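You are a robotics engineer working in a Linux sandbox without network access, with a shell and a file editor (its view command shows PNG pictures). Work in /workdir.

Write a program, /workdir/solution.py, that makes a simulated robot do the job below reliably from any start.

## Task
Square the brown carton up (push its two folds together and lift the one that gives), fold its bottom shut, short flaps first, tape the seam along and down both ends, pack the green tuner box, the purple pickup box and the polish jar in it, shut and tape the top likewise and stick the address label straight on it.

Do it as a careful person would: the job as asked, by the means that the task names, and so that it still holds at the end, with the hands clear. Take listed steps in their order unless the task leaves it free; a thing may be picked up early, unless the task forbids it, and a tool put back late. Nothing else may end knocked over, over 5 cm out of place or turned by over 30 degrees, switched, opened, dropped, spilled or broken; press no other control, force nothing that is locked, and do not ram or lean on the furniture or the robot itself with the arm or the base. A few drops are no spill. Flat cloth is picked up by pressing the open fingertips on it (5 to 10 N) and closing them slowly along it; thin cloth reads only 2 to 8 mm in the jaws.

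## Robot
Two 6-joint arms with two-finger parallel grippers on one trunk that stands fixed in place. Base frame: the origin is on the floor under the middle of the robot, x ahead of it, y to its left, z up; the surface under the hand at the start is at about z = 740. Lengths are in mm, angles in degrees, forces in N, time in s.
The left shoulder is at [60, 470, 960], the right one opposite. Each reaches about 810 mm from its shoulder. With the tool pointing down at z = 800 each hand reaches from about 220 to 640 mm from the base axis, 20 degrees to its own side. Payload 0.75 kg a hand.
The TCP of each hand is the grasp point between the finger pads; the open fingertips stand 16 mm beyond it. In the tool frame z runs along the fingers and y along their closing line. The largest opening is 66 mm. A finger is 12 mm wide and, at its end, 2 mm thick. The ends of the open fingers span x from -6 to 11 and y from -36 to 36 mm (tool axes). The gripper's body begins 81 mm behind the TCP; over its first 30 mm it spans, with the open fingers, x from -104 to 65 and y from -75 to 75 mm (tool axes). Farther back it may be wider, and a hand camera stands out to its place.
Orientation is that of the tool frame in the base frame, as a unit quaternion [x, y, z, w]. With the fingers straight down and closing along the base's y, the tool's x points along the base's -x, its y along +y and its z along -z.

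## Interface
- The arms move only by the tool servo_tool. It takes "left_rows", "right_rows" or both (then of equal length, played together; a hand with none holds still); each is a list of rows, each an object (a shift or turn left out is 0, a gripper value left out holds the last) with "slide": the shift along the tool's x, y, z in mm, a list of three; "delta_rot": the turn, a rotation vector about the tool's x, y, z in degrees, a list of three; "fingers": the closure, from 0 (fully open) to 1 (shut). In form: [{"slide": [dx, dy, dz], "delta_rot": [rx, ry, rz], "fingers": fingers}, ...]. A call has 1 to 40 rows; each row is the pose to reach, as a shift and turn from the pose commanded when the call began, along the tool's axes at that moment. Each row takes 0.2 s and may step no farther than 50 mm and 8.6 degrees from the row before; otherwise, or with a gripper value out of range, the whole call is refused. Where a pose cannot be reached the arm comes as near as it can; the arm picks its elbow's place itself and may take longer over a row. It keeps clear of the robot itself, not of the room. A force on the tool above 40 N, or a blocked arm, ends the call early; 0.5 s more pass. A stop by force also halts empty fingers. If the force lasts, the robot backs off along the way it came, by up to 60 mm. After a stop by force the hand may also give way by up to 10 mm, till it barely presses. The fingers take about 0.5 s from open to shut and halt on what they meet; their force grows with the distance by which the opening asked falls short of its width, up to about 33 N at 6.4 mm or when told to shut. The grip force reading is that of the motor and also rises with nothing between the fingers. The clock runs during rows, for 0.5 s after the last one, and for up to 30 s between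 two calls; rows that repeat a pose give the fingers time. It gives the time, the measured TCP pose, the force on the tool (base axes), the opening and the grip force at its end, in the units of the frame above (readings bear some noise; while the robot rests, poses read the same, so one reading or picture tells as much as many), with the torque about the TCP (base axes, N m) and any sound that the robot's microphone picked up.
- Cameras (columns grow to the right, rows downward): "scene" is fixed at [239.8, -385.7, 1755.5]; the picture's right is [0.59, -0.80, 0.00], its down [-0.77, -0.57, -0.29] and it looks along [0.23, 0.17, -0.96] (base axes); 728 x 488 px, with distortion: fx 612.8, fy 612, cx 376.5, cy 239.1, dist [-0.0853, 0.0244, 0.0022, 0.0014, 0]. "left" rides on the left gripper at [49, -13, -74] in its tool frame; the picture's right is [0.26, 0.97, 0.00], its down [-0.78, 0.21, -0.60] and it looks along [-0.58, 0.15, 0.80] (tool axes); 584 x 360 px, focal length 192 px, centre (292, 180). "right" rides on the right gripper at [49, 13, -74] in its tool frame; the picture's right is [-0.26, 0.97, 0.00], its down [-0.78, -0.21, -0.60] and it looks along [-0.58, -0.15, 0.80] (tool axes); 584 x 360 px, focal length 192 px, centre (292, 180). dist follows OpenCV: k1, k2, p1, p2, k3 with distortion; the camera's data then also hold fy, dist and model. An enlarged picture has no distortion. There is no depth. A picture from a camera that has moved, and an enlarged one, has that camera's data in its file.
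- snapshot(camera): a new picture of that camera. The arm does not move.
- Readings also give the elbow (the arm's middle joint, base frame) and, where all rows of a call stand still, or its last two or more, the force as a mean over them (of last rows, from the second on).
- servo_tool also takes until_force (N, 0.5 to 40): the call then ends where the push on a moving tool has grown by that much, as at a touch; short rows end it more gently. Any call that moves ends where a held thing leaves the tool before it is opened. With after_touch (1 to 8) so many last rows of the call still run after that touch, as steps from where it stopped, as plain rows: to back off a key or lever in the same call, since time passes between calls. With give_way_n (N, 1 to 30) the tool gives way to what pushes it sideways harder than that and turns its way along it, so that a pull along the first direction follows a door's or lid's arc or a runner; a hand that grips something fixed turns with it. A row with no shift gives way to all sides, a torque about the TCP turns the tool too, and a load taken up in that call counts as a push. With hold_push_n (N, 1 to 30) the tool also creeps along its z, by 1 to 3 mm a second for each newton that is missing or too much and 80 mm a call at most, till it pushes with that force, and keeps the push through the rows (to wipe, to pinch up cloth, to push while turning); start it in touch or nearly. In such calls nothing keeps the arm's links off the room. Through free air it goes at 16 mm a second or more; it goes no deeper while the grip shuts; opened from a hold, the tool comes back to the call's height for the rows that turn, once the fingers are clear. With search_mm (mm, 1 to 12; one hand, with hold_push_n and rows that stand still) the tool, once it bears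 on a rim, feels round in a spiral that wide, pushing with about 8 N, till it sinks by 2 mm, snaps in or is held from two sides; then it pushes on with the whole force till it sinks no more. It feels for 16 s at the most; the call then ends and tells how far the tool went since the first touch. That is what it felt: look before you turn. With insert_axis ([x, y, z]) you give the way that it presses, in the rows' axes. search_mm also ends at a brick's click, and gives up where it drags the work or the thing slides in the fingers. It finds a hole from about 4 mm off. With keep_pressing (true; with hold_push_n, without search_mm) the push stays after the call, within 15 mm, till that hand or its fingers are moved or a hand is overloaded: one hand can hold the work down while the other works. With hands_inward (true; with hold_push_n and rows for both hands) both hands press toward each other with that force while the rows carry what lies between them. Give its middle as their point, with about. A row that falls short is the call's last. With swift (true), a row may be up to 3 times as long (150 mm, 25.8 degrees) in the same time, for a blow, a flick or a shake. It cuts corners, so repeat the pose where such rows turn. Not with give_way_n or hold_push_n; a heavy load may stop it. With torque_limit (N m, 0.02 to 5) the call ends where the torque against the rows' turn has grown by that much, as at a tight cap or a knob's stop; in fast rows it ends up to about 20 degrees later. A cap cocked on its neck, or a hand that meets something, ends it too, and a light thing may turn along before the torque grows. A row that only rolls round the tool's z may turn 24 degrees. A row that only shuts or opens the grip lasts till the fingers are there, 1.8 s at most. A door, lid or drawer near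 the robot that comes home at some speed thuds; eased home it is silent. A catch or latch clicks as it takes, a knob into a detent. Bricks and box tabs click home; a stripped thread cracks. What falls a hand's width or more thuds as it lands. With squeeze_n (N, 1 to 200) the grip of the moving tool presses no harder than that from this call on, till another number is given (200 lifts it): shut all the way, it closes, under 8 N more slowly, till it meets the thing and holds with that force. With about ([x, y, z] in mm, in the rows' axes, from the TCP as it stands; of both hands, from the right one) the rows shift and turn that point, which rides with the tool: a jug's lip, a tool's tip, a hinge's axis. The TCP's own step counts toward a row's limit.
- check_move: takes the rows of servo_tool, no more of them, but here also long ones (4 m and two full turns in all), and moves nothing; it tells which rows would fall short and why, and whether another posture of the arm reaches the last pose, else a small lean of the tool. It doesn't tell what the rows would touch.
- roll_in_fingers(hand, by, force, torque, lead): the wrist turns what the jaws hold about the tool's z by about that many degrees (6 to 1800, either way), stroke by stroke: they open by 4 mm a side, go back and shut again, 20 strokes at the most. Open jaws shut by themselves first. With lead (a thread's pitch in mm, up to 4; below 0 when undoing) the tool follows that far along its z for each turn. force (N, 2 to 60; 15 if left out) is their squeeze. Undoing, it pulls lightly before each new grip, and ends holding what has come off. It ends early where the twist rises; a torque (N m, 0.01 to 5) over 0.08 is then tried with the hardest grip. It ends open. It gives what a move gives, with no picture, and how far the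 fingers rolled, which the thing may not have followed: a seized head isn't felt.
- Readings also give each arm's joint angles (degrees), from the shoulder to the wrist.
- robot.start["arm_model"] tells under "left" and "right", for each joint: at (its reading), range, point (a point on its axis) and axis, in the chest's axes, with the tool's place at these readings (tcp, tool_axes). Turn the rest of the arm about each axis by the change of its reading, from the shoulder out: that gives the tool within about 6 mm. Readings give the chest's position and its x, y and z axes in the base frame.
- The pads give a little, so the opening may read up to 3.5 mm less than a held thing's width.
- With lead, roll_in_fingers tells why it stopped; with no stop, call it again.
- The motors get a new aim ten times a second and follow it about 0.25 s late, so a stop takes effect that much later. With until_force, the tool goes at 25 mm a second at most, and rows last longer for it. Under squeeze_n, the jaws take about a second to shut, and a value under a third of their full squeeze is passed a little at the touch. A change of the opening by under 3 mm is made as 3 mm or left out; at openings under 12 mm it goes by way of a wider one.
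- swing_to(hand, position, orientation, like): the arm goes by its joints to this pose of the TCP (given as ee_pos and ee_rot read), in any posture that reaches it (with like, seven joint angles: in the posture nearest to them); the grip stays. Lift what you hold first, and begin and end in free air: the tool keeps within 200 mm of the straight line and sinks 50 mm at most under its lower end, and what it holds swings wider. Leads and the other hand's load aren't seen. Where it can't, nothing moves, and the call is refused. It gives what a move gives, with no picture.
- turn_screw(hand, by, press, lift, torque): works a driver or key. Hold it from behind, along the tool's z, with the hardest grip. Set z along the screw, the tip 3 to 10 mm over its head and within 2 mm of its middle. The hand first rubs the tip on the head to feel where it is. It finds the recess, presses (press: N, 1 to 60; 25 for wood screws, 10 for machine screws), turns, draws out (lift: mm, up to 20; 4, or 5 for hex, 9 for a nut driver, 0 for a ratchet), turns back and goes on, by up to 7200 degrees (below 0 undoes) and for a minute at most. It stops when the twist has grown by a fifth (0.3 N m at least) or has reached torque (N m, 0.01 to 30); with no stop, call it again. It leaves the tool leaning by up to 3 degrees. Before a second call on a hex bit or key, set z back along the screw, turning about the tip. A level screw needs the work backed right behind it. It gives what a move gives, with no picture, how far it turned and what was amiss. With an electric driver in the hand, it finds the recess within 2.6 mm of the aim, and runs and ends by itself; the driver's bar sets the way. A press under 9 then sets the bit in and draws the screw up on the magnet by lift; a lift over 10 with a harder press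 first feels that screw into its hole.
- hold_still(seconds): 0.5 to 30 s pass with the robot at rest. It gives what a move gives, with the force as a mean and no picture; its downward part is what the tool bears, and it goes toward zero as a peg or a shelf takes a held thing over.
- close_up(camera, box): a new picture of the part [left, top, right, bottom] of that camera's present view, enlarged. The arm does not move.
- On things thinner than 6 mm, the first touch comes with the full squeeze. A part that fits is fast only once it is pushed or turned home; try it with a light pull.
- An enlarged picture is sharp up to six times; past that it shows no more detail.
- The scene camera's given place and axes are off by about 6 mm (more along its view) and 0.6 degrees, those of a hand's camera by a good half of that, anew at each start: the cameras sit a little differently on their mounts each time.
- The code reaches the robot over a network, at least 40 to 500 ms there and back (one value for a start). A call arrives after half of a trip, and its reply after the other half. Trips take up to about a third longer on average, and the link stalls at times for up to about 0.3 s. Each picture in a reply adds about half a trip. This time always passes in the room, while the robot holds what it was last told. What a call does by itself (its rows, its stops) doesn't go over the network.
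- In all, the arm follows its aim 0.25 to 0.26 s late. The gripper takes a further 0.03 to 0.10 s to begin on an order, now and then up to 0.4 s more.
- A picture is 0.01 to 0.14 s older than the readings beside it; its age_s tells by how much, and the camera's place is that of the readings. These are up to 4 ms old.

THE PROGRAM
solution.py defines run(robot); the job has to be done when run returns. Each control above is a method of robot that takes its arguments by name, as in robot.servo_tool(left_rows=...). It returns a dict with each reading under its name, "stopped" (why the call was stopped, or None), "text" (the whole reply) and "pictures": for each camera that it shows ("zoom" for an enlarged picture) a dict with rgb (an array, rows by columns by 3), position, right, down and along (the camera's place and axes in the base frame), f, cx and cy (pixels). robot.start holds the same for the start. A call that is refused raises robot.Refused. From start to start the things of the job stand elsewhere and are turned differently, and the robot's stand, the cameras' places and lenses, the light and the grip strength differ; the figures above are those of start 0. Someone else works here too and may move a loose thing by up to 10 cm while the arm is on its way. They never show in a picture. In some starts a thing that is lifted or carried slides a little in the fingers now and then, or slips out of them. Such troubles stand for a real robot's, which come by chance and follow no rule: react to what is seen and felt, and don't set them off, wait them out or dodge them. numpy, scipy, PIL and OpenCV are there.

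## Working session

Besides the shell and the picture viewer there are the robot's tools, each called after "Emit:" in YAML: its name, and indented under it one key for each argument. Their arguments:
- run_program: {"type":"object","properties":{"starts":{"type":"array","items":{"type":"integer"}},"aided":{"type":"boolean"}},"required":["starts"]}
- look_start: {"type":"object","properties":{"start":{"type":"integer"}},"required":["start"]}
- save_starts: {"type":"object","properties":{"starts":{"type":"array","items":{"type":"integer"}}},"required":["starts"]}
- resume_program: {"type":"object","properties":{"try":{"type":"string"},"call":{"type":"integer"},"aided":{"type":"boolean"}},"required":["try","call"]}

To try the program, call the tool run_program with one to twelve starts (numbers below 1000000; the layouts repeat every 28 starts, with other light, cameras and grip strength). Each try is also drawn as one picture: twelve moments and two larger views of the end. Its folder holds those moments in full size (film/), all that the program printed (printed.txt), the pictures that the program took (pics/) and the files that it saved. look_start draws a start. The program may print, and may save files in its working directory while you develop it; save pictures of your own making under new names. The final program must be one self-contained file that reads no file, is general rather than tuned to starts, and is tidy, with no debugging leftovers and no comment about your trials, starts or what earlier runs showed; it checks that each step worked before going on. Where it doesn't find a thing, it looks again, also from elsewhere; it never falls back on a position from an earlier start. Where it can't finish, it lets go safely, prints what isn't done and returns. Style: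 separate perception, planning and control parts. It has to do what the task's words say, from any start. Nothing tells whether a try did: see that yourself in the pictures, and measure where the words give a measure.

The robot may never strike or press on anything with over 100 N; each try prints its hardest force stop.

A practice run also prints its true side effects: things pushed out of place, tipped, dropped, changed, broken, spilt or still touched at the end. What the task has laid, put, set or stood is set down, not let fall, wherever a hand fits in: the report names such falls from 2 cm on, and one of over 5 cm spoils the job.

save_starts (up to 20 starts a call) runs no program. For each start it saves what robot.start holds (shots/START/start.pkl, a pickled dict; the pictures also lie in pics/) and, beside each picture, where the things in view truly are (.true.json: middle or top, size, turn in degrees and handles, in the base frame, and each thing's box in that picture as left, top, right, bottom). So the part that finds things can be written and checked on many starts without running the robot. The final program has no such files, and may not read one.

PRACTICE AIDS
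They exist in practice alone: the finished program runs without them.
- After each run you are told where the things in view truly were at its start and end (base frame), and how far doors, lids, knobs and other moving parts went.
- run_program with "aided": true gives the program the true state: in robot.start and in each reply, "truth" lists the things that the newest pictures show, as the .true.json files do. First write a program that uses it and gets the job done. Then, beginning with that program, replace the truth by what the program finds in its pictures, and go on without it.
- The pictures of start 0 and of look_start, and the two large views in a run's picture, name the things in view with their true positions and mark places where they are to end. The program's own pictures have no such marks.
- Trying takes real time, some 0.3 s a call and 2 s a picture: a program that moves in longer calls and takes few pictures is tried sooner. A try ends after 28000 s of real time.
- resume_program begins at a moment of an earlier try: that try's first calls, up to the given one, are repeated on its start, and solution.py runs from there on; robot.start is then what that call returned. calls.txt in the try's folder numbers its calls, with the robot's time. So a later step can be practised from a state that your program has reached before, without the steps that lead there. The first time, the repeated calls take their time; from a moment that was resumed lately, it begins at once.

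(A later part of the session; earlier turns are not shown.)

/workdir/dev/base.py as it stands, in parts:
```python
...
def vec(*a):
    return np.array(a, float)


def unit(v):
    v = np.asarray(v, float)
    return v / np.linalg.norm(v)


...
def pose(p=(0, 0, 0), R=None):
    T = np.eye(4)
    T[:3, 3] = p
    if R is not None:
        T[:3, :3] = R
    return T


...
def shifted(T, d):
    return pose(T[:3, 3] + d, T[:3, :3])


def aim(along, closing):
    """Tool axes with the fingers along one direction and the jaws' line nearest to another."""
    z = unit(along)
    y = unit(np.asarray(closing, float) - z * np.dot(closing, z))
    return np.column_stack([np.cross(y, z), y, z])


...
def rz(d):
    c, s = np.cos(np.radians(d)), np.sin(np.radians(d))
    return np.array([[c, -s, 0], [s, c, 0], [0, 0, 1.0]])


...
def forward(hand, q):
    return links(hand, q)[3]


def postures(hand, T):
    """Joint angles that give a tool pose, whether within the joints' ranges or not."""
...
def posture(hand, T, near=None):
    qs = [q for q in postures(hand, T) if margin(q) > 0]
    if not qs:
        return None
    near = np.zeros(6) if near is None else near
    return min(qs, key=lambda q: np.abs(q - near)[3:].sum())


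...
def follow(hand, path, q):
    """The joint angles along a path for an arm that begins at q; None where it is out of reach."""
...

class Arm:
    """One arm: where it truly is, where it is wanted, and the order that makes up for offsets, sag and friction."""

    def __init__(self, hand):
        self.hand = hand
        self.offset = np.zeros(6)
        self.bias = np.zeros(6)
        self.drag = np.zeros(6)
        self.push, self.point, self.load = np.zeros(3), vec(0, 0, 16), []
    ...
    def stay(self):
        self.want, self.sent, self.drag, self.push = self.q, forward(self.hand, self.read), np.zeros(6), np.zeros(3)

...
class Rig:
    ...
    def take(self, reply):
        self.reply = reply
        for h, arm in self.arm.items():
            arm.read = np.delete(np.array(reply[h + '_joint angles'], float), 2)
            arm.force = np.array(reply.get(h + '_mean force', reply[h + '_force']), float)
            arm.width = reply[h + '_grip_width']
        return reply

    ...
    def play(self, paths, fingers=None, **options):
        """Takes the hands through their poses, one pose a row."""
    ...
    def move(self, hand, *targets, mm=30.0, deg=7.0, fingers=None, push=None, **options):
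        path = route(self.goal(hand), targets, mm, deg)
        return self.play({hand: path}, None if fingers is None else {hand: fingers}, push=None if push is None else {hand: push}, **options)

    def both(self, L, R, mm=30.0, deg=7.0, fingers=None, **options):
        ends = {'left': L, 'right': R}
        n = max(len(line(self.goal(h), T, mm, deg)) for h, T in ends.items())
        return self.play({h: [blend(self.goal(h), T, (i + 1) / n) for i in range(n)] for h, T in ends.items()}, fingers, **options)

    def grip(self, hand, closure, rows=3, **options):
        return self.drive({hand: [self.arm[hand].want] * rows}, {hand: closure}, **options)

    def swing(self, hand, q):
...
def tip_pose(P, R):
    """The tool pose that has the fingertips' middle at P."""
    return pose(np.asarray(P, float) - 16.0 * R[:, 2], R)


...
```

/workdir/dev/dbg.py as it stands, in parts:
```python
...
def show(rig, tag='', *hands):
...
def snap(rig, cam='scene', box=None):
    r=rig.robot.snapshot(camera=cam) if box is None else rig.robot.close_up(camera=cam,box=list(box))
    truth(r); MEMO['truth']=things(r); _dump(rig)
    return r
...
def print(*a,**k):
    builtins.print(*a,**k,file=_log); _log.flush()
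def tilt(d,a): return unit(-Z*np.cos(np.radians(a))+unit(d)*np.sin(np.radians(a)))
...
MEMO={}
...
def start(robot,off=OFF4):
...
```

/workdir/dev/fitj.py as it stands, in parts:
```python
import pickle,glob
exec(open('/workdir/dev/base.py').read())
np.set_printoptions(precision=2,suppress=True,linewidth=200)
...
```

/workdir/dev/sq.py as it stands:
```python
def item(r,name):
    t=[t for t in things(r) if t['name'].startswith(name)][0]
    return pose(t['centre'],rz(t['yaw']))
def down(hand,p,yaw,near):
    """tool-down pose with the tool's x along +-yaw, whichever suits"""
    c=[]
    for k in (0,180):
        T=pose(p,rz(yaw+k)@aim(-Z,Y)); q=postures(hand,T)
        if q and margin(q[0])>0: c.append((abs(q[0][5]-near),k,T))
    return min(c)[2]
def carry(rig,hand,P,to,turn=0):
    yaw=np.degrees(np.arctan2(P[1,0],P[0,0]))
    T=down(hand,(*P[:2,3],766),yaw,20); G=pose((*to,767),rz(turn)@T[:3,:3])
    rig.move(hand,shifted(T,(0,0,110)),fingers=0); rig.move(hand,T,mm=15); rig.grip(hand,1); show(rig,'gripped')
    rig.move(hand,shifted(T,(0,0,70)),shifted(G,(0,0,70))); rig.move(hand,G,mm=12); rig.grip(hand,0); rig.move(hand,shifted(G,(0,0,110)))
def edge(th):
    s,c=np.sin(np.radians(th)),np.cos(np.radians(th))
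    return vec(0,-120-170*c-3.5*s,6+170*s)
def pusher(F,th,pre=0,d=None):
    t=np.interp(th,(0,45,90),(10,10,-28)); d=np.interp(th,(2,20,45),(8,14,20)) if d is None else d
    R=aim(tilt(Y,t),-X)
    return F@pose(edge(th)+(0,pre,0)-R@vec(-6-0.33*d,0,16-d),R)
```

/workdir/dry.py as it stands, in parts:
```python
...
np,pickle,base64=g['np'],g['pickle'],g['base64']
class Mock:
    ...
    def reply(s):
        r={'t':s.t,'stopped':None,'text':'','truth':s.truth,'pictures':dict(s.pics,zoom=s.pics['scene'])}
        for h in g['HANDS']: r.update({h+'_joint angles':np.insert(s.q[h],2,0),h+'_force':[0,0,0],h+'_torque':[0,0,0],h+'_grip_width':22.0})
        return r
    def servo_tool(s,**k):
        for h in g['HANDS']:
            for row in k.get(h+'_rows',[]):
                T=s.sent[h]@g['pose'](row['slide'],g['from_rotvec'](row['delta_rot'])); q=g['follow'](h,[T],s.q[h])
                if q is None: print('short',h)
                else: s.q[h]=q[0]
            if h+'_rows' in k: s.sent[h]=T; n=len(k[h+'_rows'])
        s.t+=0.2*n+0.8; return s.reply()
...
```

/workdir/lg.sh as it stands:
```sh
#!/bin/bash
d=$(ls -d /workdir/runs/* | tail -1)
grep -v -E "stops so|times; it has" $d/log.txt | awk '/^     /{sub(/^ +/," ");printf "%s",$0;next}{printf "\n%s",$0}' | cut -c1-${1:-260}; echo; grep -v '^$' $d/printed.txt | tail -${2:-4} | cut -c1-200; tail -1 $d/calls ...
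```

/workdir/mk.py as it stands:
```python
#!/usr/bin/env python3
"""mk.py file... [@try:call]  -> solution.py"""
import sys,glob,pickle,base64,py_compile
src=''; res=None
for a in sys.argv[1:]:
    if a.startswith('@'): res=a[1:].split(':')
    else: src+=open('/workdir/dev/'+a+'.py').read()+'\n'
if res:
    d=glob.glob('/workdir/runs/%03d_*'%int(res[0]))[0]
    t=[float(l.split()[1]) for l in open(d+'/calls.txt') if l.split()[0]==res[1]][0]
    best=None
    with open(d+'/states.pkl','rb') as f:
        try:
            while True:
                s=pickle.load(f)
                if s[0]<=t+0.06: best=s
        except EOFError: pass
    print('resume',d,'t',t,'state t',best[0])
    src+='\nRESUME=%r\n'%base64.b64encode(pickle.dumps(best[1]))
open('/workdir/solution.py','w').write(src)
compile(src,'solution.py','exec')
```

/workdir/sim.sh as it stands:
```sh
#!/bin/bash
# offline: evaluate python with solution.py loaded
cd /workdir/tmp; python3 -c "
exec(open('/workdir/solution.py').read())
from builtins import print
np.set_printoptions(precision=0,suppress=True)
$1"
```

```bash
cd /workdir; python3 - <<'E'
s=open('dev/base.py').read()
s=s.replace('''    def both(self''','''    def touch(self, hand, way, distance, force=4.0):
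        """Goes straight on till the hand meets something; tells whether it did."""
        arm, way = self.arm[hand], unit(way)
        goal, sent, at = arm.goal, arm.sent, arm.at
        rows = [{'slide': (sent[:3, :3].T @ way * d).tolist()} for d in np.linspace(0, distance, min(40, int(distance / 3) + 1) + 1)[1:]]
        stop = self.take(self.robot.servo_tool(**{hand + '_rows': rows}, until_force=force))['stopped']
        gone = np.clip((arm.at - at)[:3, 3] @ way, 0, distance) if stop else distance
        arm.want, arm.sent = follow(hand, [shifted(goal, gone * way)], arm.want)[0], shifted(sent, gone * way)
        if stop and 'as far along' not in stop:
            arm.stay()
        return bool(stop)

    def both(self''')
open('dev/base.py','w').write(s)
E
sed -n 18,22p runs/024_start4/calls.txt | cut -c1-40
cat > dev/e6.py <<'E'
def run(robot):
    rig=start(robot); F=pose((445,-115,740))
    rig.touch('left',-Z,40); show(rig,'l touch','left'); L=rig.goal('left')
    rig.move('left',shifted(L,(0,0,20))); show(rig,'l up','left'); rig.move('left',L,mm=6,push=-5*Z); show(rig,'l down','left')
    rig.move('right',shifted(pusher(F,2,-12),(0,0,25)),fingers=0); show(rig,'r above','right')
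    rig.touch('right',-Z,40); show(rig,'r touch','right'); dz=rig.goal('right')[2,3]-pusher(F,2)[2,3]+1; print('dz',dz)
    rig.move('right',shifted(rig.goal('right'),(0,0,1))); show(rig,'ready')
    rig.touch('right',Y,45,8); show(rig,'met'); snap(rig)
    pre=(rig.goal('right')[1,3]-pusher(F,2,0)[1,3]); print('pre',pre)
    for th in (2,4,6,8,11,15,20,30,45):
        rig.move('right',shifted(pusher(F,th,pre+5),(0,0,dz)),mm=4); show(rig,'th %d'%th); snap(rig)
E
./mk.py base dbg sq e6 @24:20 && ./dry.py | tail -8
```

```text
18 33.6 s snapshot
19 36.9 s servo_tool
20 38.4 s servo_tool
21 41.4 s servo_tool
22 42.9 s servo_tool
resume /workdir/runs/024_start4 t 38.4 state t 38.4
         ~~~~~~~~^^^^^^^^
  File "<string>", line 473, in run
  File "<string>", line 299, in touch
  File "/workdir/./dry.py", line 22, in servo_tool
    T=s.sent[h]@g['pose'](row['slide'],g['from_rotvec'](row['delta_rot'])); q=g['follow'](h,[T],s.q[h])
                                                        ~~~^^^^^^^^^^^^^
KeyError: 'delta_rot'
```

Emit:
resume_program:
  try: "024_start4"
  call: 20
  aided: true

```text
start 4: the program ran to its end; ended at 69 s after 26 calls; force stops 0; side effects: none; picture: runs/026_start4/film.png
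truly, at the start (base frame, mm): brown carton middle [445.0, -115.0, 742.0], turned -90.0 degrees; green tuner box middle [444.0, 108.0, 757.0], turned 102.0 degrees; brown carton inside top [400.0, -115.0, 828.0], turned -90.0 degrees; purple pickup box middle [332.0, 126.0, 759.0], turned 155.0 degrees; polish jar middle [353.0, 249.0, 761.0], turned -56.0 degrees; address label middle [516.0, 125.0, 815.0], turned -90.0 degrees; label feeder middle [576.0, 125.0, 777.0], turned -90.0 degrees; brown carton left bottom flap middle [355.0, -80.0, 749.0], turned to 0.0 degrees (shut 90.0, open 0.0); brown carton front bottom flap middle [351.0, -115.0, 742.0], turned to 0.0 degrees (shut 90.0, open 0.0); brown carton back bottom flap middle [351.0, -285.0, 752.0], turned to 0.0 degrees (shut 90.0, open 0.0); brown carton left wall middle [445.0, -80.0, 749.0], turned to 2.0 degrees (shut 90.0, open 0.0); brown carton back wall middle [445.0, -285.0, 752.0], turned to 178.0 degrees (shut 90.0, open 0.0); brown carton right bottom flap middle [355.0, -320.0, 745.0], turned to -0.0 degrees (shut 90.0, open 0.0); brown carton right wall middle [445.0, -320.0, 745.0], turned to 2.0 degrees (shut 90.0, open 0.0); brown carton left top flap middle [535.0, -80.0, 749.0], turned to 0.0 degrees (shut 90.0, open 0.0); brown carton front top flap middle [539.0, -115.0, 742.0], turned to 0.0 degrees (shut 90.0, open 0.0)
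truly, at the end (base frame, mm): brown carton middle [448.0, -81.0, 742.0], turned -90.0 degrees; green tuner box middle [441.0, 341.0, 757.0], turned 103.0 degrees; brown carton inside top [403.0, -81.0, 828.0], turned -90.0 degrees; purple pickup box middle [333.0, 351.0, 759.0], turned 156.0 degrees; polish jar middle [353.0, 249.0, 761.0], turned -56.0 degrees; address label middle [516.0, 125.0, 815.0], turned -90.0 degrees; brown carton left wall middle [448.0, -46.0, 749.0], turned to 2.0 degrees (shut 90.0, open 0.0); brown carton left bottom flap middle [358.0, -46.0, 749.0], turned to 0.0 degrees (shut 90.0, open 0.0); brown carton right wall middle [446.0, -287.0, 745.0], turned to 2.0 degrees (shut 90.0, open 0.0); brown carton left top flap middle [538.0, -47.0, 749.0], turned to 0.0 degrees (shut 90.0, open 0.0); brown carton back wall middle [446.0, -251.0, 752.0], turned to 178.0 degrees (shut 90.0, open 0.0); brown carton front bottom flap middle [354.0, -81.0, 742.0], turned to 0.0 degrees (shut 90.0, open 0.0); brown carton right top flap middle [536.0, -287.0, 745.0], turned to -0.0 degrees (shut 90.0, open 0.0); brown carton right bottom flap middle [356.0, -286.0, 745.0], turned to -0.0 degrees (shut 90.0, open 0.0); brown carton front top flap middle [541.0, -82.0, 742.0], turned to 0.0 degrees (shut 90.0, open 0.0); brown carton back top flap middle [540.0, -252.0, 752.0], turned to 0.0 degrees (shut 90.0, open 0.0)
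truly, parts that move: brown carton left bottom flap turns from 90 (shut) to 0 (open) degrees: 0 at the start, 0 to 0 on the way, 0 at the end; brown carton front bottom flap turns from 90 (shut) to 0 (open) degrees: 0 at the start, 0 to 0 on the way, 0 at the end; brown carton back bottom flap turns from 90 (shut) to 0 (open) degrees: 0 at the start, 0 to 0 on the way, 0 at the end; brown carton left wall turns from 90 (shut) to 0 (open) degrees: 2 at the start, 2 to 2 on the way, 2 at the end; brown carton back wall turns from 90 (shut) to 0 (open) degrees: 178 at the start, 178 to 178 on the way, 178 at the end; brown carton right bottom flap turns from 90 (shut) to 0 (open) degrees: -0 at the start, -0 to -0 on the way, -0 at the end; brown carton right wall turns from 90 (shut) to 0 (open) degrees: 2 at the start, 2 to 2 on the way, 2 at the end; brown carton left top flap turns from 90 (shut) to 0 (open) degrees: 0 at the start, 0 to 0 on the way, 0 at the end
```

```bash
cd /workdir; ./lg.sh | sed 's/gun [^;]*;//'
```

```text
[l touch] t=41 STOP row 7 (left hand): the force on the tool changed by as much as w | L 443,18,749 lag 2,-1,0 rot -1,-1,0 F -4,4,-1 w 0
[l up] t=42 | L 444,14,779 lag 1,2,-10 rot 0,0,0 F 11,-7,-6 w 0
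[l down] t=43 | L 441,16,752 lag 4,0,-3 rot -1,-1,0 F -9,7,5 w 0
[r above] t=44 | R 447,-424,770 lag -2,0,-3 rot 0,0,0 F 4,-1,5 w 66
[r touch] t=48 STOP row 13 (right hand): the force on the tool changed by as much as | R 446,-424,741 lag -1,0,-3 rot 0,0,0 F 0,0,2 w 66
dz -3.628399971425324
[ready] t=49 | L 442,16,752 lag 3,0,-3 rot -1,-1,0 F -2,2,0 w 0 | R 446,-423,741 lag -1,-1,-2 rot 0,0,0 F 5,0,-5 w 66
[met] t=53 | L 442,16,752 lag 3,0,-3 rot -1,-1,0 F -1,0,0 w 0 | R 442,-381,741 lag 3,2,-2 rot 0,0,0 F -6,-2,-1 w 66 ~ C 447,-88,742 y-91.0 t0;  wall 2
pre 33.0
[th 2] t=54 | L 442,16,752 lag 3,0,-3 rot -1,-1,0 F 0,1,-1 w 0 | R 445,-374,743 lag 0,0,-4 rot 0,0,0 F -8,-2,1 w 66 ~ C 447,-82,742 y-90.0 t0; wall 2
[th 4] t=56 | L 442,16,752 lag 3,0,-3 rot -1,-1,0 F 0,1,0 w 0 | R 446,-374,750 lag 0,0,-6 rot 0,0,0 F 0,0,-9 w 66 ~ C 448,-81,742 y-90.0 t0; wall 2
[th 6] t=57 | L 442,16,752 lag 3,0,-3 rot -1,-1,0 F -1,1,0 w 0 | R 446,-373,755 lag -1,-1,-5 rot 0,0,0 F -3,-2,-8 w 66 ~ C 448,-81,742 y-90.0 t0; wall 2
[th 8] t=58 | L 442,16,752 lag 3,0,-3 rot -1,-1,0 F 0,0,0 w 0 | R 446,-373,760 lag -1,0,-5 rot 0,0,0 F -3,0,-8 w 66 ~ C 448,-81,742 y-90.0 t0; wall 2
[th 11] t=60 | L 441,16,752 lag 4,0,-3 rot -1,-1,0 F 0,0,0 w 0 | R 446,-372,767 lag -1,0,-5 rot 0,0,0 F -2,0,-9 w 66 ~ C 448,-81,742 y-90.0 t0; wall 2
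[th 15] t=62 | L 441,15,752 lag 3,1,-3 rot -1,-1,0 F 0,0,0 w 0 | R 449,-369,779 lag -4,-1,-6 rot 0,1,0 F -2,0,-8 w 66 ~ C 448,-81,742 y-90.0 t0; wall 2
[th 20] t=63 | L 441,15,752 lag 3,1,-3 rot -1,-1,0 F 0,1,0 w 0 | R 448,-365,791 lag -3,-1,-7 rot 0,1,0 F -2,-1,-8 w 66 ~ C 448,-81,742 y-90.0 t0; wall 2
[th 30] t=66 | L 441,15,752 lag 3,1,-3 rot -1,-1,0 F 1,1,0 w 0 | R 448,-354,815 lag -3,-1,-6 rot 0,1,0 F -2,0,-8 w 66 ~ C 448,-81,742 y-90.0 t0; wall 2
[th 45] t=69 | L 441,15,752 lag 3,1,-3 rot -1,-1,0 F 0,0,0 w 0 | R 447,-329,847 lag -2,0,-7 rot 0,1,0 F -1,-1,-9 w 66 ~ C 448,-81,742 y-90.0 t0; wall 2

46 69.3 s snapshot
```

```bash
cd /workdir; sed -i "s/row\['delta_rot'\]/row.get('delta_rot',(0,0,0))/; s/h+'_grip_width':22.0/h+'_grip_width':22.0,h+'_ee_pos':g['forward'](h,s.q[h])[:3,3],h+'_ee_rot':g['Rotation'].from_matrix(g['forward'](h,s.q[h])[:3,:3]).as_quat()/" dry.py
./sim.sh "
np.set_printoptions(precision=2)
for s in (0,3,7,12,20):
    d=pickle.load(open('/workdir/shots/%d/start.pkl'%s,'rb'))
    for h in HANDS:
        q=np.delete(np.array(d[h+'_joint angles']),2); T=pose(d[h+'_ee_pos'],Rotation.from_quat(d[h+'_ee_rot']).as_matrix())
        print(s,h,forward(h,q)[:3,3]-T[:3,3],follow(h,[T],q)[0]-q,d['chest position'], d[h+'_ee_pos'])
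"
```

```text
0 left [ 0.16 -0.41 -0.86] [ 0.03 -0.2   0.14 -0.11 -0.07  0.03] [0.1, -0.1, 960.1] [336.8, 108.9, 986.7]
0 right [ 0.24  0.13 -0.45] [ 0.03 -0.15  0.12 -0.04 -0.12  0.01] [0.1, -0.1, 960.1] [314.8, -161.3, 1081.2]
3 left [ 0.64 -0.2  -0.18] [ 0.03 -0.09  0.1   0.06  0.01  0.02] [-0.1, 0.0, 959.9] [279.4, 78.1, 1058.8]
3 right [ 0.1   0.52 -0.64] [ 0.02 -0.09 -0.   -0.13  0.11  0.03] [-0.1, 0.0, 959.9] [365.6, -202.9, 985.0]
7 left [ 0.33 -0.19 -0.19] [ 0.04 -0.16  0.2  -0.04 -0.16  0.01] [-0.1, -0.0, 960.0] [334.1, 117.1, 1024.1]
7 right [ 0.38  0.49 -0.09] [ 0.02 -0.16  0.24 -0.08 -0.13  0.04] [-0.1, -0.0, 960.0] [389.4, -152.5, 954.0]
12 left [-0.05 -0.74 -0.64] [-0.09 -0.19  0.16  0.07 -0.05  0.02] [-0.1, -0.0, 959.9] [277.8, 82.0, 1055.4]
12 right [-0.25  0.33 -0.22] [ 0.01 -0.02 -0.02 -0.14  0.02 -0.02] [-0.1, -0.0, 959.9] [361.1, -211.1, 1021.6]
20 left [-0.38 -0.56  0.05] [-0.04 -0.02  0.04 -0.08  0.05 -0.05] [-0.1, 0.0, 959.9] [279.1, 78.5, 1076.4]
20 right [ 0.06  0.23 -0.62] [-0.   -0.12  0.03 -0.05 -0.05  0.1 ] [-0.1, 0.0, 959.9] [399.0, -299.7, 1053.2]
```

```bash
cd /workdir; python3 - <<'E'
s=open('dev/base.py').read()
a=s.index("    def touch(self"); b=s.index("    def both(self")
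s=s[:a]+'''    def touch(self, hand, way, distance, give=4.0, step=3.0):
        """Steps on from free air till the hand stays behind by give; tells whether it met something."""
        arm, way = self.arm[hand], unit(way)
        least = np.inf
        for _ in range(int(np.ceil(distance / step))):
            self.move(hand, shifted(arm.goal, step * way))
            least = min(least, arm.lag @ way)
            if self.reply['stopped'] or arm.lag @ way > least + give:
                return True
        return False

'''+s[b:]
s=s.replace("""            arm.read = np.delete(np.array(reply[h + '_joint angles'], float), 2)
""","""            arm.read = refined(h, np.delete(np.array(reply[h + '_joint angles'], float), 2), reply[h + '_ee_pos'])
""")
s=s.replace("class Arm:",'''def refined(hand, q, position):
    """Joint readings, made to agree with the finer reading of the hand's position."""
    p = forward(hand, q)[:3, 3]
    J = np.column_stack([(forward(hand, q + 0.1 * e)[:3, 3] - p) / 0.1 for e in np.eye(6)])
    return q + J.T @ np.linalg.solve(J @ J.T + np.eye(3), np.asarray(position, float) - p)


class Arm:''')
open('dev/base.py','w').write(s)
s=open('dev/e6.py').read()
s=s.replace("rig.touch('left',-Z,40); show(rig,'l touch','left'); L=rig.goal('left')","rig.touch('left',-Z,40,5); show(rig,'l touch','left'); L=rig.goal('left')")
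s=s.replace("    rig.move('left',shifted(L,(0,0,20))); show(rig,'l up','left'); rig.move('left',L,mm=6,push=-5*Z); show(rig,'l down','left')\n","")
s=s.replace("rig.touch('right',-Z,40); show(rig,'r touch','right'); dz=rig.goal('right')[2,3]-pusher(F,2)[2,3]+1","rig.touch('right',-Z,40,2.5,2); show(rig,'r touch','right'); dz=rig.at('right')[2,3]-pusher(F,2)[2,3]+1")
s=s.replace("shifted(rig.goal('right'),(0,0,1))","shifted(pusher(F,2,-12),(0,0,dz))").replace("rig.touch('right',Y,45,8)","rig.touch('right',Y,50,4)").replace("pre+5","pre")
open('dev/e6.py','w').write(s)
E
./mk.py base dbg sq e6 @24:20 && ./dry.py | tail -8
```

```text
resume /workdir/runs/024_start4 t 38.4 state t 38.4
dry ok
```

Emit:
resume_program:
  try: "024_start4"
  call: 20
  aided: true

```text
start 4: the program ran to its end; ended at 92 s after 58 calls; force stops 0; side effects: parts carton is still touched; pc label is still touched; picture: runs/027_start4/film.png
truly, at the start (base frame, mm): brown carton middle [445.0, -115.0, 742.0], turned -90.0 degrees; green tuner box middle [444.0, 108.0, 757.0], turned 102.0 degrees; brown carton inside top [400.0, -115.0, 828.0], turned -90.0 degrees; purple pickup box middle [332.0, 126.0, 759.0], turned 155.0 degrees; polish jar middle [353.0, 249.0, 761.0], turned -56.0 degrees; address label middle [516.0, 125.0, 815.0], turned -90.0 degrees; label feeder middle [576.0, 125.0, 777.0], turned -90.0 degrees; brown carton left bottom flap middle [355.0, -80.0, 749.0], turned to 0.0 degrees (shut 90.0, open 0.0); brown carton front bottom flap middle [351.0, -115.0, 742.0], turned to 0.0 degrees (shut 90.0, open 0.0); brown carton back bottom flap middle [351.0, -285.0, 752.0], turned to 0.0 degrees (shut 90.0, open 0.0); brown carton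 left wall middle [445.0, -80.0, 749.0], turned to 2.0 degrees (shut 90.0, open 0.0); brown carton back wall middle [445.0, -285.0, 752.0], turned to 178.0 degrees (shut 90.0, open 0.0); brown carton right bottom flap middle [355.0, -320.0, 745.0], turned to -0.0 degrees (shut 90.0, open 0.0); brown carton right wall middle [445.0, -320.0, 745.0], turned to 2.0 degrees (shut 90.0, open 0.0); brown carton left top flap middle [535.0, -80.0, 749.0], turned to 0.0 degrees (shut 90.0, open 0.0); brown carton front top flap middle [539.0, -115.0, 742.0], turned to 0.0 degrees (shut 90.0, open 0.0)
truly, at the end (base frame, mm): brown carton middle [449.0, -101.0, 742.0], turned -91.0 degrees; green tuner box middle [441.0, 341.0, 757.0], turned 103.0 degrees; brown carton inside top [404.0, -101.0, 828.0], turned -91.0 degrees; purple pickup box middle [333.0, 351.0, 759.0], turned 156.0 degrees; polish jar middle [353.0, 249.0, 761.0], turned -56.0 degrees; address label middle [516.0, 125.0, 815.0], turned -90.0 degrees; brown carton left wall middle [449.0, -66.0, 749.0], turned to 2.0 degrees (shut 90.0, open 0.0); brown carton right wall middle [446.0, -306.0, 745.0], turned to 2.0 degrees (shut 90.0, open 0.0); brown carton left bottom flap middle [359.0, -65.0, 749.0], turned to 0.0 degrees (shut 90.0, open 0.0); brown carton back wall middle [447.0, -271.0, 752.0], turned to 178.0 degrees (shut 90.0, open 0.0); brown carton left top flap middle [539.0, -67.0, 749.0], turned to 0.0 degrees (shut 90.0, open 0.0); brown carton right bottom flap middle [357.0, -305.0, 745.0], turned to -0.0 degrees (shut 90.0, open 0.0); brown carton right top flap middle [536.0, -307.0, 745.0], turned to -0.0 degrees (shut 90.0, open 0.0); brown carton front bottom flap middle [355.0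, -100.0, 742.0], turned to 0.0 degrees (shut 90.0, open 0.0); brown carton back bottom flap middle [353.0, -270.0, 752.0], turned to 0.0 degrees (shut 90.0, open 0.0); brown carton back top flap middle [541.0, -272.0, 752.0], turned to 0.0 degrees (shut 90.0, open 0.0)
truly, parts that move: brown carton left bottom flap turns from 90 (shut) to 0 (open) degrees: 0 at the start, 0 to 0 on the way, 0 at the end; brown carton front bottom flap turns from 90 (shut) to 0 (open) degrees: 0 at the start, 0 to 0 on the way, 0 at the end; brown carton back bottom flap turns from 90 (shut) to 0 (open) degrees: 0 at the start, 0 to 0 on the way, 0 at the end; brown carton left wall turns from 90 (shut) to 0 (open) degrees: 2 at the start, 2 to 2 on the way, 2 at the end; brown carton back wall turns from 90 (shut) to 0 (open) degrees: 178 at the start, 178 to 178 on the way, 178 at the end; brown carton right bottom flap turns from 90 (shut) to 0 (open) degrees: -0 at the start, -0 to -0 on the way, -0 at the end; brown carton right wall turns from 90 (shut) to 0 (open) degrees: 2 at the start, 2 to 2 on the way, 2 at the end; brown carton left top flap turns from 90 (shut) to 0 (open) degrees: 0 at the start, 0 to 0 on the way, 0 at the end
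```

```bash
cd /workdir; ./lg.sh | sed 's/gun [^;]*;//'
```

```text
[l touch] t=48 | L 446,13,743 lag -1,3,-7 rot 0,1,0 F -6,6,7 w 0
[r above] t=49 | R 445,-426,772 lag 0,2,-5 rot 0,0,0 F 4,0,4 w 66
[r touch] t=63 | R 443,-425,741 lag 2,1,-3 rot 0,0,0 F -2,0,10 w 65
dz -0.7135861022049994
[ready] t=64 | L 448,13,743 lag -3,3,-7 rot 1,1,0 F -4,3,6 w 0 | R 442,-425,741 lag 3,1,1 rot 0,0,0 F 8,0,-8 w 66
[met] t=75 | L 448,13,742 lag -3,3,-6 rot 0,1,0 F -2,3,5 w 0 | R 447,-393,745 lag -2,5,-3 rot 0,0,0 F -4,-6,3 w 66 ~ C 448,-101,742 y-90.0 t0;  wall 2
pre 24.000000000000227
[th 2] t=76 | L 448,13,742 lag -3,3,-6 rot 0,1,0 F -2,4,5 w 0 | R 448,-393,745 lag -3,5,-3 rot 0,1,0 F -4,-6,2 w 66 ~ C 448,-101,742 y-90.0 t0;  wall 2
[th 4] t=78 | L 448,13,742 lag -3,3,-6 rot 0,1,1 F -3,3,5 w 0 | R 448,-393,749 lag -3,5,-2 rot 0,1,0 F 8,-5,-8 w 66 ~ C 448,-101,742 y-91.0 t0;  wall 2
[th 6] t=79 | L 448,14,742 lag -3,2,-6 rot 0,1,1 F -2,3,6 w 0 | R 446,-389,753 lag -1,1,-1 rot 0,0,0 F 4,0,-8 w 66 ~ C 449,-101,742 y-91.0 t0;  wall 2
[th 8] t=80 | L 449,13,742 lag -3,3,-6 rot 0,1,1 F -3,3,6 w 0 | R 445,-387,758 lag 0,0,-1 rot 0,0,0 F 2,0,-8 w 66 ~ C 449,-101,742 y-91.0 t0;  wall 2
[th 11] t=82 | L 449,13,742 lag -3,3,-6 rot 0,1,1 F -2,2,5 w 0 | R 445,-386,766 lag 0,0,-1 rot 0,0,0 F 2,0,-8 w 66 ~ C 449,-101,742 y-91.0 t0;  wall 2
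[th 15] t=84 | L 449,13,742 lag -3,3,-6 rot 0,1,1 F -2,3,5 w 0 | R 444,-384,775 lag 1,0,0 rot 0,0,0 F 0,0,-8 w 66 ~ C 449,-101,742 y-91.0 t0;  wall 2
[th 20] t=86 | L 449,13,742 lag -3,3,-6 rot 0,1,1 F -2,3,5 w 0 | R 442,-381,787 lag 3,1,1 rot 0,0,0 F -1,-1,-8 w 66 ~ C 449,-101,742 y-91.0 t0; wall 2
[th 30] t=88 | L 449,13,742 lag -3,3,-6 rot 0,1,1 F -2,2,6 w 0 | R 443,-369,811 lag 2,1,1 rot 0,0,0 F -2,0,-9 w 66 ~ C 449,-101,742 y-91.0 t0; wall 2
[th 45] t=91 | L 449,13,742 lag -3,3,-6 rot 0,1,0 F -1,2,5 w 0 | R 442,-343,842 lag 3,1,1 rot 0,0,0 F -1,0,-8 w 66 ~ C 449,-101,742 y-91.0 t0; wall 2

78 91.5 s snapshot
```

```bash
cd /workdir; awk '$2>74 && $2<77' runs/027_start4/calls.txt | cut -c1-30; python3 - <<'E'
import cv2,glob,numpy as np
fs=sorted(glob.glob('/workdir/runs/027_start4/pics/*scene.png'))
ims=[cv2.resize(cv2.imread(f)[250:370,330:510],None,fx=2.4,fy=2.4,interpolation=cv2.INTER_CUBIC) for f in [fs[i] for i in (-10,-8,-7)]]
cv2.imwrite('/workdir/tmp/m.jpg',(255*(np.hstack(ims)/255.)**0.7).astype('u1'))
E
```

```text
59 75.0 s servo_tool
60 75.2 s snapshot
61 76.2 s servo_tool
62 76.4 s snapshot
```

View /workdir/tmp/m.jpg

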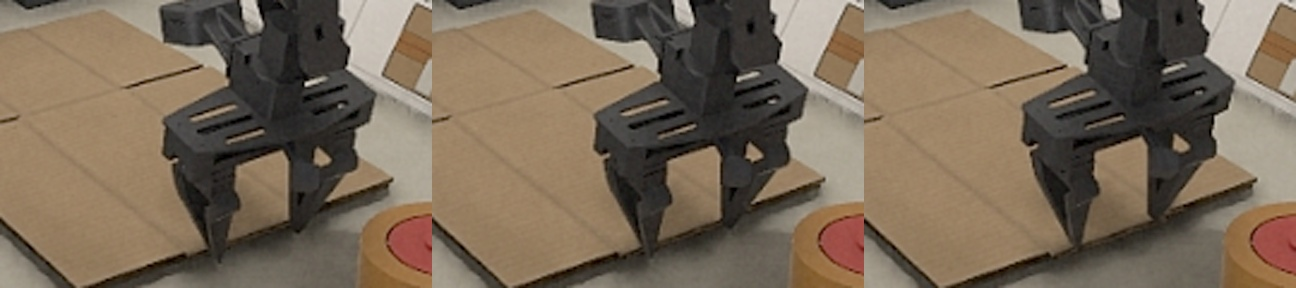

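```bash
cd /workdir; python3 - <<'E'
s=open('dev/sq.py').read()
s=s[:s.index('def edge')]+'''def notch(F,th,pre=0,dz=0,t=25,x=-25):
    """right hand: the lower fingertip under / against the edge of the tube at shear angle th"""
    s,c=np.sin(np.radians(th)),np.cos(np.radians(th))
    R=aim(tilt(Y,t),Y); top=7+170*s
    z=min(top-np.interp(th,(2,10,45,80,90),(12,13,20,24,66*np.sin(np.radians(t)))),1e9)
    y=-120-170*c+np.tan(np.radians(t))*(top-7*c-z) if th<50 else None
    y1=-120-170*c+np.tan(np.radians(t))*(top-7*max(c,0)-z)-3.5*s
    y2=-120-(z-3.5)*c/s-3.5/s
    y=min(y1,y2) if th>40 else y1
    return F@pose(vec(x,y+pre,z+dz)-R@vec(0,-33,16),R)
'''
open('dev/sq.py','w').write(s)
E
cat > dev/e6.py <<'E'
def run(robot):
    rig=start(robot); F=pose((445,-115,740))
    L=F@tip_pose((-45,131,1),aim(tilt(-Y,42),Y))@pose(R=rz(180)); print(postures('left',L))
    rig.swing('left',posture('left',shifted(L,(0,0,150)))); rig.grip('left',1); rig.move('left',shifted(L,(0,0,14)))
    rig.touch('left',-Z,30,6); show(rig,'l touch','left')
    rig.swing('right',posture('right',shifted(notch(F,2,-12),(0,0,130))))
    rig.move('right',shifted(notch(F,2,-12),(0,0,10)),fingers=0); show(rig,'r above','right')
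    rig.touch('right',-Z,30,2.5,2); show(rig,'r touch','right'); dz=rig.at('right')[2,3]-notch(F,2)[2,3]+1; print('dz',dz)
    rig.move('right',notch(F,2,-12,dz))
    rig.touch('right',Y,50,4); show(rig,'met'); snap(rig)
    pre=(rig.goal('right')[1,3]-notch(F,2,0)[1,3]); print('pre',pre)
    for th in (4,7,11,20,45,70,90):
        a=[x for x in np.arange(2,91,1.) if x<=th and x>MEMO.get('th',2)]; MEMO['th']=th
        rig.play({'right':[notch(F,x,pre,dz) for x in a[::-2][::-1]]}); show(rig,'th %d'%th); snap(rig)
    MEMO.update(pre=pre,dz=dz)
E
./mk.py base dbg sq e6 @24:18 && ./dry.py | tail -8
```

```text
resume /workdir/runs/024_start4 t 33.6 state t 33.4
dry ok
```

Emit:
resume_program:
  try: "024_start4"
  call: 18
  aided: true

```text
start 4: the program ran to its end; ended at 84 s after 45 calls; force stops 1, the hardest at 44 N; side effects: parts carton back is still touched; parts carton right is still touched; parts carton left is still touched; parts carton right bottom is still touched; picture: runs/028_start4/film.png
truly, at the start (base frame, mm): brown carton middle [445.0, -115.0, 742.0], turned -90.0 degrees; green tuner box middle [444.0, 108.0, 757.0], turned 102.0 degrees; brown carton inside top [400.0, -115.0, 828.0], turned -90.0 degrees; purple pickup box middle [332.0, 126.0, 759.0], turned 155.0 degrees; polish jar middle [353.0, 249.0, 761.0], turned -56.0 degrees; address label middle [516.0, 125.0, 815.0], turned -90.0 degrees; label feeder middle [576.0, 125.0, 777.0], turned -90.0 degrees; brown carton left bottom flap middle [355.0, -80.0, 749.0], turned to 0.0 degrees (shut 90.0, open 0.0); brown carton front bottom flap middle [351.0, -115.0, 742.0], turned to 0.0 degrees (shut 90.0, open 0.0); brown carton back bottom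 flap middle [351.0, -285.0, 752.0], turned to 0.0 degrees (shut 90.0, open 0.0); brown carton left wall middle [445.0, -80.0, 749.0], turned to 2.0 degrees (shut 90.0, open 0.0); brown carton back wall middle [445.0, -285.0, 752.0], turned to 178.0 degrees (shut 90.0, open 0.0); brown carton right bottom flap middle [355.0, -320.0, 745.0], turned to -0.0 degrees (shut 90.0, open 0.0); brown carton right wall middle [445.0, -320.0, 745.0], turned to 2.0 degrees (shut 90.0, open 0.0); brown carton left top flap middle [535.0, -80.0, 749.0], turned to 0.0 degrees (shut 90.0, open 0.0); brown carton front top flap middle [539.0, -115.0, 742.0], turned to 0.0 degrees (shut 90.0, open 0.0)
truly, at the end (base frame, mm): brown carton middle [460.0, -89.0, 786.0], turned -86.0 degrees; green tuner box middle [441.0, 341.0, 757.0], turned 103.0 degrees; brown carton inside top [413.0, -60.0, 867.0], turned -86.0 degrees; purple pickup box middle [333.0, 351.0, 759.0], turned 156.0 degrees; polish jar middle [353.0, 249.0, 761.0], turned -56.0 degrees; address label middle [516.0, 125.0, 815.0], turned -90.0 degrees; brown carton right wall middle [470.0, -248.0, 903.0], turned to 34.7 degrees (shut 90.0, open 0.0); brown carton right bottom flap middle [381.0, -252.0, 903.0], turned to 3.2 degrees (shut 90.0, open 0.0); brown carton back wall middle [466.0, -181.0, 932.0], turned to 145.3 degrees (shut 90.0, open 0.0); brown carton back bottom flap middle [372.0, -187.0, 932.0], turned to -1.3 degrees (shut 90.0, open 0.0); brown carton left bottom flap middle [366.0, -28.0, 815.0], turned to 0.0 degrees (shut 90.0, open 0.0); brown carton left wall middle [455.0, -22.0, 816.0], turned to 34.7 degrees (shut 90.0, open 0.0); brown carton right top flap middle [560.0, -242.0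, 903.0], turned to -0.1 degrees (shut 90.0, open 0.0); brown carton front bottom flap middle [366.0, -95.0, 786.0], turned to -0.0 degrees (shut 90.0, open 0.0); brown carton back top flap middle [559.0, -175.0, 932.0], turned to 0.0 degrees (shut 90.0, open 0.0); brown carton left top flap middle [545.0, -16.0, 816.0], turned to 0.0 degrees (shut 90.0, open 0.0)
truly, parts that move: brown carton left bottom flap turns from 90 (shut) to 0 (open) degrees: 0 at the start, 0 to 0 on the way, 0 at the end; brown carton front bottom flap turns from 90 (shut) to 0 (open) degrees: 0 at the start, 0 to 0 on the way, -0 at the end; brown carton back bottom flap turns from 90 (shut) to 0 (open) degrees: 0 at the start, -1.3 to 0 on the way, -1.3 at the end; brown carton left wall turns from 90 (shut) to 0 (open) degrees: 2 at the start, 2 to 34.8 on the way, 34.7 at the end; brown carton back wall turns from 90 (shut) to 0 (open) degrees: 178 at the start, 145.2 to 178 on the way, 145.3 at the end; brown carton right bottom flap turns from 90 (shut) to 0 (open) degrees: -0 at the start, -0 to 3.3 on the way, 3.2 at the end; brown carton right wall turns from 90 (shut) to 0 (open) degrees: 2 at the start, 2 to 34.8 on the way, 34.7 at the end; brown carton left top flap turns from 90 (shut) to 0 (open) degrees: 0 at the start, 0 to 0 on the way, 0 at the end
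```

```bash
cd /workdir; ./lg.sh | sed 's/gun [^;]*;//'
```

```text
[array([ 42.3,  46.3,  91.5,  71.6,  31.4, 162.1]), array([  42.3,   46.3,   91.5, -108.4,  -31.4,  -17.9])]
[l touch] t=48 | L 399,12,740 lag 1,4,-9 rot 1,0,1 F -9,10,13 w 0
[r above] t=52 | R 420,-387,767 lag 0,2,-2 rot 0,0,1 F 4,-1,5 w 66
[r touch] t=58 | R 419,-386,754 lag 1,1,-3 rot 0,0,1 F -5,-3,15 w 66
dz 0.06545170333299666
[met] t=67 | L 403,13,740 lag -3,3,-9 rot 1,1,0 F -6,8,9 w 0 | R 419,-361,755 lag 1,3,0 rot 0,0,0 F 2,-5,-4 w 66 ~ C 446,-104,742 y-90.0 t0; wall 2
pre 14.999999999999943
[th 4] t=69 | L 403,13,740 lag -3,3,-9 rot 1,1,0 F -7,7,10 w 0 | R 416,-361,758 lag 4,4,3 rot 0,-1,0 F 3,-4,-9 w 66 ~ C 445,-104,743 y-90.0 t0; wall 2
[th 7] t=70 | L 403,13,740 lag -3,3,-9 rot 1,1,0 F -5,7,11 w 0 | R 417,-361,766 lag 3,4,3 rot 0,-1,0 F 5,-5,-9 w 66 ~ C 445,-104,745 y-90.0 t2; wall 2
[th 11] t=72 | L 403,13,740 lag -3,3,-9 rot 1,1,0 F -5,7,10 w 0 | R 418,-360,778 lag 2,6,2 rot 0,0,0 F 3,-5,-8 w 66 ~ C 446,-104,749 y-90.0 t3; wall 2
[th 20] t=74 | L 404,13,740 lag -3,3,-9 rot 1,1,0 F -5,8,11 w 0 | R 420,-358,802 lag 0,10,2 rot 1,0,0 F -2,-11,-8 w 66 ~ C 446,-103,756 y-90.0 t7; wall 2
[th 45] t=77 | L 409,17,740 lag -8,-1,-9 rot 1,1,-1 F -5,14,15 w 0 | R 426,-330,861 lag -6,24,0 rot 2,1,1 F -2,-21,-2 w 66 ~ C 452,-94,777 y-89.0 t17; wall 2
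[th 70] t=81 | L 409,17,740 lag -9,-1,-9 rot 1,0,-1 F -3,12,12 w 0 | R 426,-259,904 lag -5,14,-6 rot 1,2,0 F -6,-16,4 w 66 ~ C 457,-88,788 y-87.0 t23; wall 20; Blrfb 0,1,0,0
[th 90] t=83 STOP row 8 (right hand): the force on the tool passed its limit at 44 | L 409,17,740 lag -9,-1,-8 rot 1,0,-1 F -1,2,2 w 0 | R 431,-231,926 lag 0,0,0 rot 0,0,0 F 2,-2,2 w 66 ~ C 460,-89,786 y-86.0 t22; wall 34; Blrfb 0,3,0,-1

63 83.5 s snapshot
```

```bash
cd /workdir; python3 - <<'E'
s=open('dev/sq.py').read()
s=s[:s.index('def notch')]+'''def notch(F,th,pre=0,dz=0,t=25,x=-25):
    """right hand: the lower fingertip under / against the edge of the tube at shear angle th"""
    s,c,k=np.sin(np.radians(th)),np.cos(np.radians(th)),np.tan(np.radians(t))
    R=aim(tilt(Y,t),Y); top=7+170*s
    z=top-np.interp(th,(2,12,30,80,90),(5,5,18,22,66*np.sin(np.radians(t))))
    under=max(0,top-3.5-3.5*c-z)
    y=-120-170*c-3.5*s+under*min(k,c/s)
    return F@pose(vec(x,y+pre,z+dz)-R@vec(0,-33,16),R)
'''
open('dev/sq.py','w').write(s)
E
awk '$2>56 && $2<60' runs/028_start4/calls.txt | cut -c1-30
cat > dev/e6.py <<'E'
def run(robot):
    rig=start(robot); F=pose((445,-115,740))
    dz=0.0
    rig.move('right',notch(F,2,-12,dz))
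    rig.touch('right',Y,50,4); show(rig,'met'); snap(rig)
    pre=(rig.at('right')[1,3]-notch(F,2,0)[1,3]); print('pre',pre)
    rig.move('right',notch(F,2,pre+8,dz)); rig.move('right',notch(F,8,pre+8,dz),mm=4)
    for k in (8,12,16,20,25):
        rig.move('right',notch(F,8,pre+k,dz),mm=4); show(rig,'k %d'%k); snap(rig)
    a=8
    for th in (16,30,60,90):
        rig.play({'right':[notch(F,x,pre+np.interp(x,(8,20),(25,5)),dz) for x in np.arange(a+2,th+1,2)]}); a=th; show(rig,'th %d'%th); snap(rig)
    MEMO.update(pre=pre,dz=dz); snap(rig)
E
n=$(awk '$2<58.6{n=$1}END{print n}' runs/028_start4/calls.txt); echo $n; ./mk.py base dbg sq e6 @28:$n && ./dry.py | tail -8
```

```text
36 56.2 s servo_tool
37 57.1 s servo_tool
38 58.1 s servo_tool
39 59.0 s servo_tool
38
resume /workdir/runs/028_start4 t 58.1 state t 58.1
dry ok
```

Emit:
resume_program:
  try: "028_start4"
  call: 38
  aided: true

```text
start 4: the program ran to its end; ended at 90 s after 32 calls; force stops 0; side effects: parts carton right is still touched; parts carton left is still touched; picture: runs/029_start4/film.png
truly, at the start (base frame, mm): brown carton middle [445.0, -115.0, 742.0], turned -90.0 degrees; green tuner box middle [444.0, 108.0, 757.0], turned 102.0 degrees; brown carton inside top [400.0, -115.0, 828.0], turned -90.0 degrees; purple pickup box middle [332.0, 126.0, 759.0], turned 155.0 degrees; polish jar middle [353.0, 249.0, 761.0], turned -56.0 degrees; address label middle [516.0, 125.0, 815.0], turned -90.0 degrees; label feeder middle [576.0, 125.0, 777.0], turned -90.0 degrees; brown carton left bottom flap middle [355.0, -80.0, 749.0], turned to 0.0 degrees (shut 90.0, open 0.0); brown carton front bottom flap middle [351.0, -115.0, 742.0], turned to 0.0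 degrees (shut 90.0, open 0.0); brown carton back bottom flap middle [351.0, -285.0, 752.0], turned to 0.0 degrees (shut 90.0, open 0.0); brown carton left wall middle [445.0, -80.0, 749.0], turned to 2.0 degrees (shut 90.0, open 0.0); brown carton back wall middle [445.0, -285.0, 752.0], turned to 178.0 degrees (shut 90.0, open 0.0); brown carton right bottom flap middle [355.0, -320.0, 745.0], turned to -0.0 degrees (shut 90.0, open 0.0); brown carton right wall middle [445.0, -320.0, 745.0], turned to 2.0 degrees (shut 90.0, open 0.0); brown carton left top flap middle [535.0, -80.0, 749.0], turned to 0.0 degrees (shut 90.0, open 0.0); brown carton front top flap middle [539.0, -115.0, 742.0], turned to 0.0 degrees (shut 90.0, open 0.0)
truly, at the end (base frame, mm): brown carton middle [452.0, -100.0, 743.0], turned -90.0 degrees; green tuner box middle [441.0, 341.0, 757.0], turned 103.0 degrees; purple pickup box middle [333.0, 351.0, 759.0], turned 156.0 degrees; polish jar middle [353.0, 249.0, 761.0], turned -56.0 degrees; address label middle [516.0, 125.0, 815.0], turned -90.0 degrees; brown carton left bottom flap middle [362.0, 23.0, 831.0], turned to 0.0 degrees (shut 90.0, open 0.0); brown carton left wall middle [452.0, 23.0, 831.0], turned to 91.5 degrees (shut 90.0, open 0.0); brown carton back wall middle [452.0, -97.0, 916.0], turned to 88.5 degrees (shut 90.0, open 0.0); brown carton right wall middle [453.0, -221.0, 829.0], turned to 91.5 degrees (shut 90.0, open 0.0); brown carton back bottom flap middle [358.0, -98.0, 916.0], turned to 0.0 degrees (shut 90.0, open 0.0); brown carton right bottom flap middle [363.0, -221.0, 828.0], turned to -0.0 degrees (shut 90.0, open 0.0); brown carton front bottom flap middle [359.0, -101.0, 743.0], turned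 to 0.1 degrees (shut 90.0, open 0.0); brown carton left top flap middle [542.0, 24.0, 831.0], turned to 0.0 degrees (shut 90.0, open 0.0); brown carton back top flap middle [546.0, -97.0, 916.0], turned to 0.0 degrees (shut 90.0, open 0.0); brown carton right top flap middle [543.0, -220.0, 828.0], turned to -0.0 degrees (shut 90.0, open 0.0); brown carton front top flap middle [546.0, -100.0, 743.0], turned to 0.0 degrees (shut 90.0, open 0.0)
truly, parts that move: brown carton left bottom flap turns from 90 (shut) to 0 (open) degrees: 0 at the start, 0 to 0 on the way, 0 at the end; brown carton front bottom flap turns from 90 (shut) to 0 (open) degrees: 0 at the start, 0 to 0.1 on the way, 0.1 at the end; brown carton back bottom flap turns from 90 (shut) to 0 (open) degrees: 0 at the start, 0 to 0 on the way, 0 at the end; brown carton left wall turns from 90 (shut) to 0 (open) degrees: 2 at the start, 2 to 91.5 on the way, 91.5 at the end; brown carton back wall turns from 90 (shut) to 0 (open) degrees: 178 at the start, 88.5 to 178 on the way, 88.5 at the end; brown carton right bottom flap turns from 90 (shut) to 0 (open) degrees: -0 at the start, -0 to -0 on the way, -0 at the end; brown carton right wall turns from 90 (shut) to 0 (open) degrees: 2 at the start, 2 to 91.5 on the way, 91.5 at the end; brown carton left top flap turns from 90 (shut) to 0 (open) degrees: 0 at the start, 0 to 0 on the way, 0 at the end
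```

```bash
cd /workdir; ./lg.sh | sed 's/gun [^;]*;//'
```

```text
[met] t=68 | L 403,13,740 lag -3,3,-9 rot 1,1,0 F -5,6,10 w 0 | R 419,-364,763 lag 1,3,-1 rot 0,0,0 F 3,-5,-4 w 66 ~ C 446,-104,742 y-90.0 t0; wall 2
pre 11.634768391435045
[k 8] t=71 | L 404,13,740 lag -3,3,-9 rot 1,1,0 F -5,8,11 w 0 | R 417,-362,776 lag 3,8,4 rot 1,0,0 F -1,-8,-9 w 66 ~ C 446,-104,746 y-90.0 t2; wall 2
[k 12] t=73 | L 404,13,740 lag -4,3,-9 rot 1,1,0 F -6,8,12 w 0 | R 418,-361,776 lag 2,11,3 rot 1,0,0 F -1,-11,-6 w 66 ~ C 446,-104,742 y-90.0 t0; wall 6
[k 16] t=74 | L 405,14,740 lag -5,2,-9 rot 1,1,0 F -6,11,12 w 0 | R 421,-360,778 lag -1,14,2 rot 1,0,0 F -3,-14,-4 w 66 ~ C 448,-102,742 y-90.0 t0; wall 7
[k 20] t=75 | L 407,15,740 lag -7,1,-9 rot 1,1,-1 F -5,12,12 w 0 | R 423,-358,778 lag -3,16,2 rot 1,0,1 F -3,-18,-3 w 66 ~ C 450,-101,742 y-90.0 t0; wall 7
[k 25] t=76 | L 409,17,740 lag -9,-1,-9 rot 1,1,-1 F -4,14,13 w 0 | R 425,-357,778 lag -5,19,2 rot 1,1,1 F -2,-21,-1 w 66 ~ C 452,-100,742 y-90.0 t0; wall 7
[th 16] t=78 | L 410,17,740 lag -9,-1,-9 rot 1,1,-1 F -3,11,13 w 0 | R 421,-354,798 lag -1,8,2 rot 1,0,0 F 1,-7,-8 w 66 ~ C 451,-100,743 y-91.0 t1; wall 12
[th 30] t=81 | L 409,17,740 lag -9,-1,-9 rot 1,1,-1 F -3,10,13 w 0 | R 421,-343,827 lag -1,11,1 rot 1,0,1 F -2,-11,-6 w 66 ~ C 450,-100,742 y-91.0 t0; wall 24
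[th 60] t=85 | L 410,17,740 lag -9,-2,-9 rot 1,1,-1 F -3,12,11 w 0 | R 427,-281,899 lag -6,11,-12 rot 0,2,1 F -7,-13,8 w 66 ~ C 452,-99,742 y-90.0 t0; wall 57
[th 90] t=89 | L 410,17,740 lag -9,-1,-9 rot 1,1,-1 F -3,10,11 w 0 | R 426,-189,928 lag -5,-3,-25 rot -2,3,1 F -12,-8,21 w 65 ~ C 452,-100,743 y-90.0 t1; wall 91 ~ C 452,-100,743 y-90.0 t1; wall 91

70 89.5 s snapshot
```

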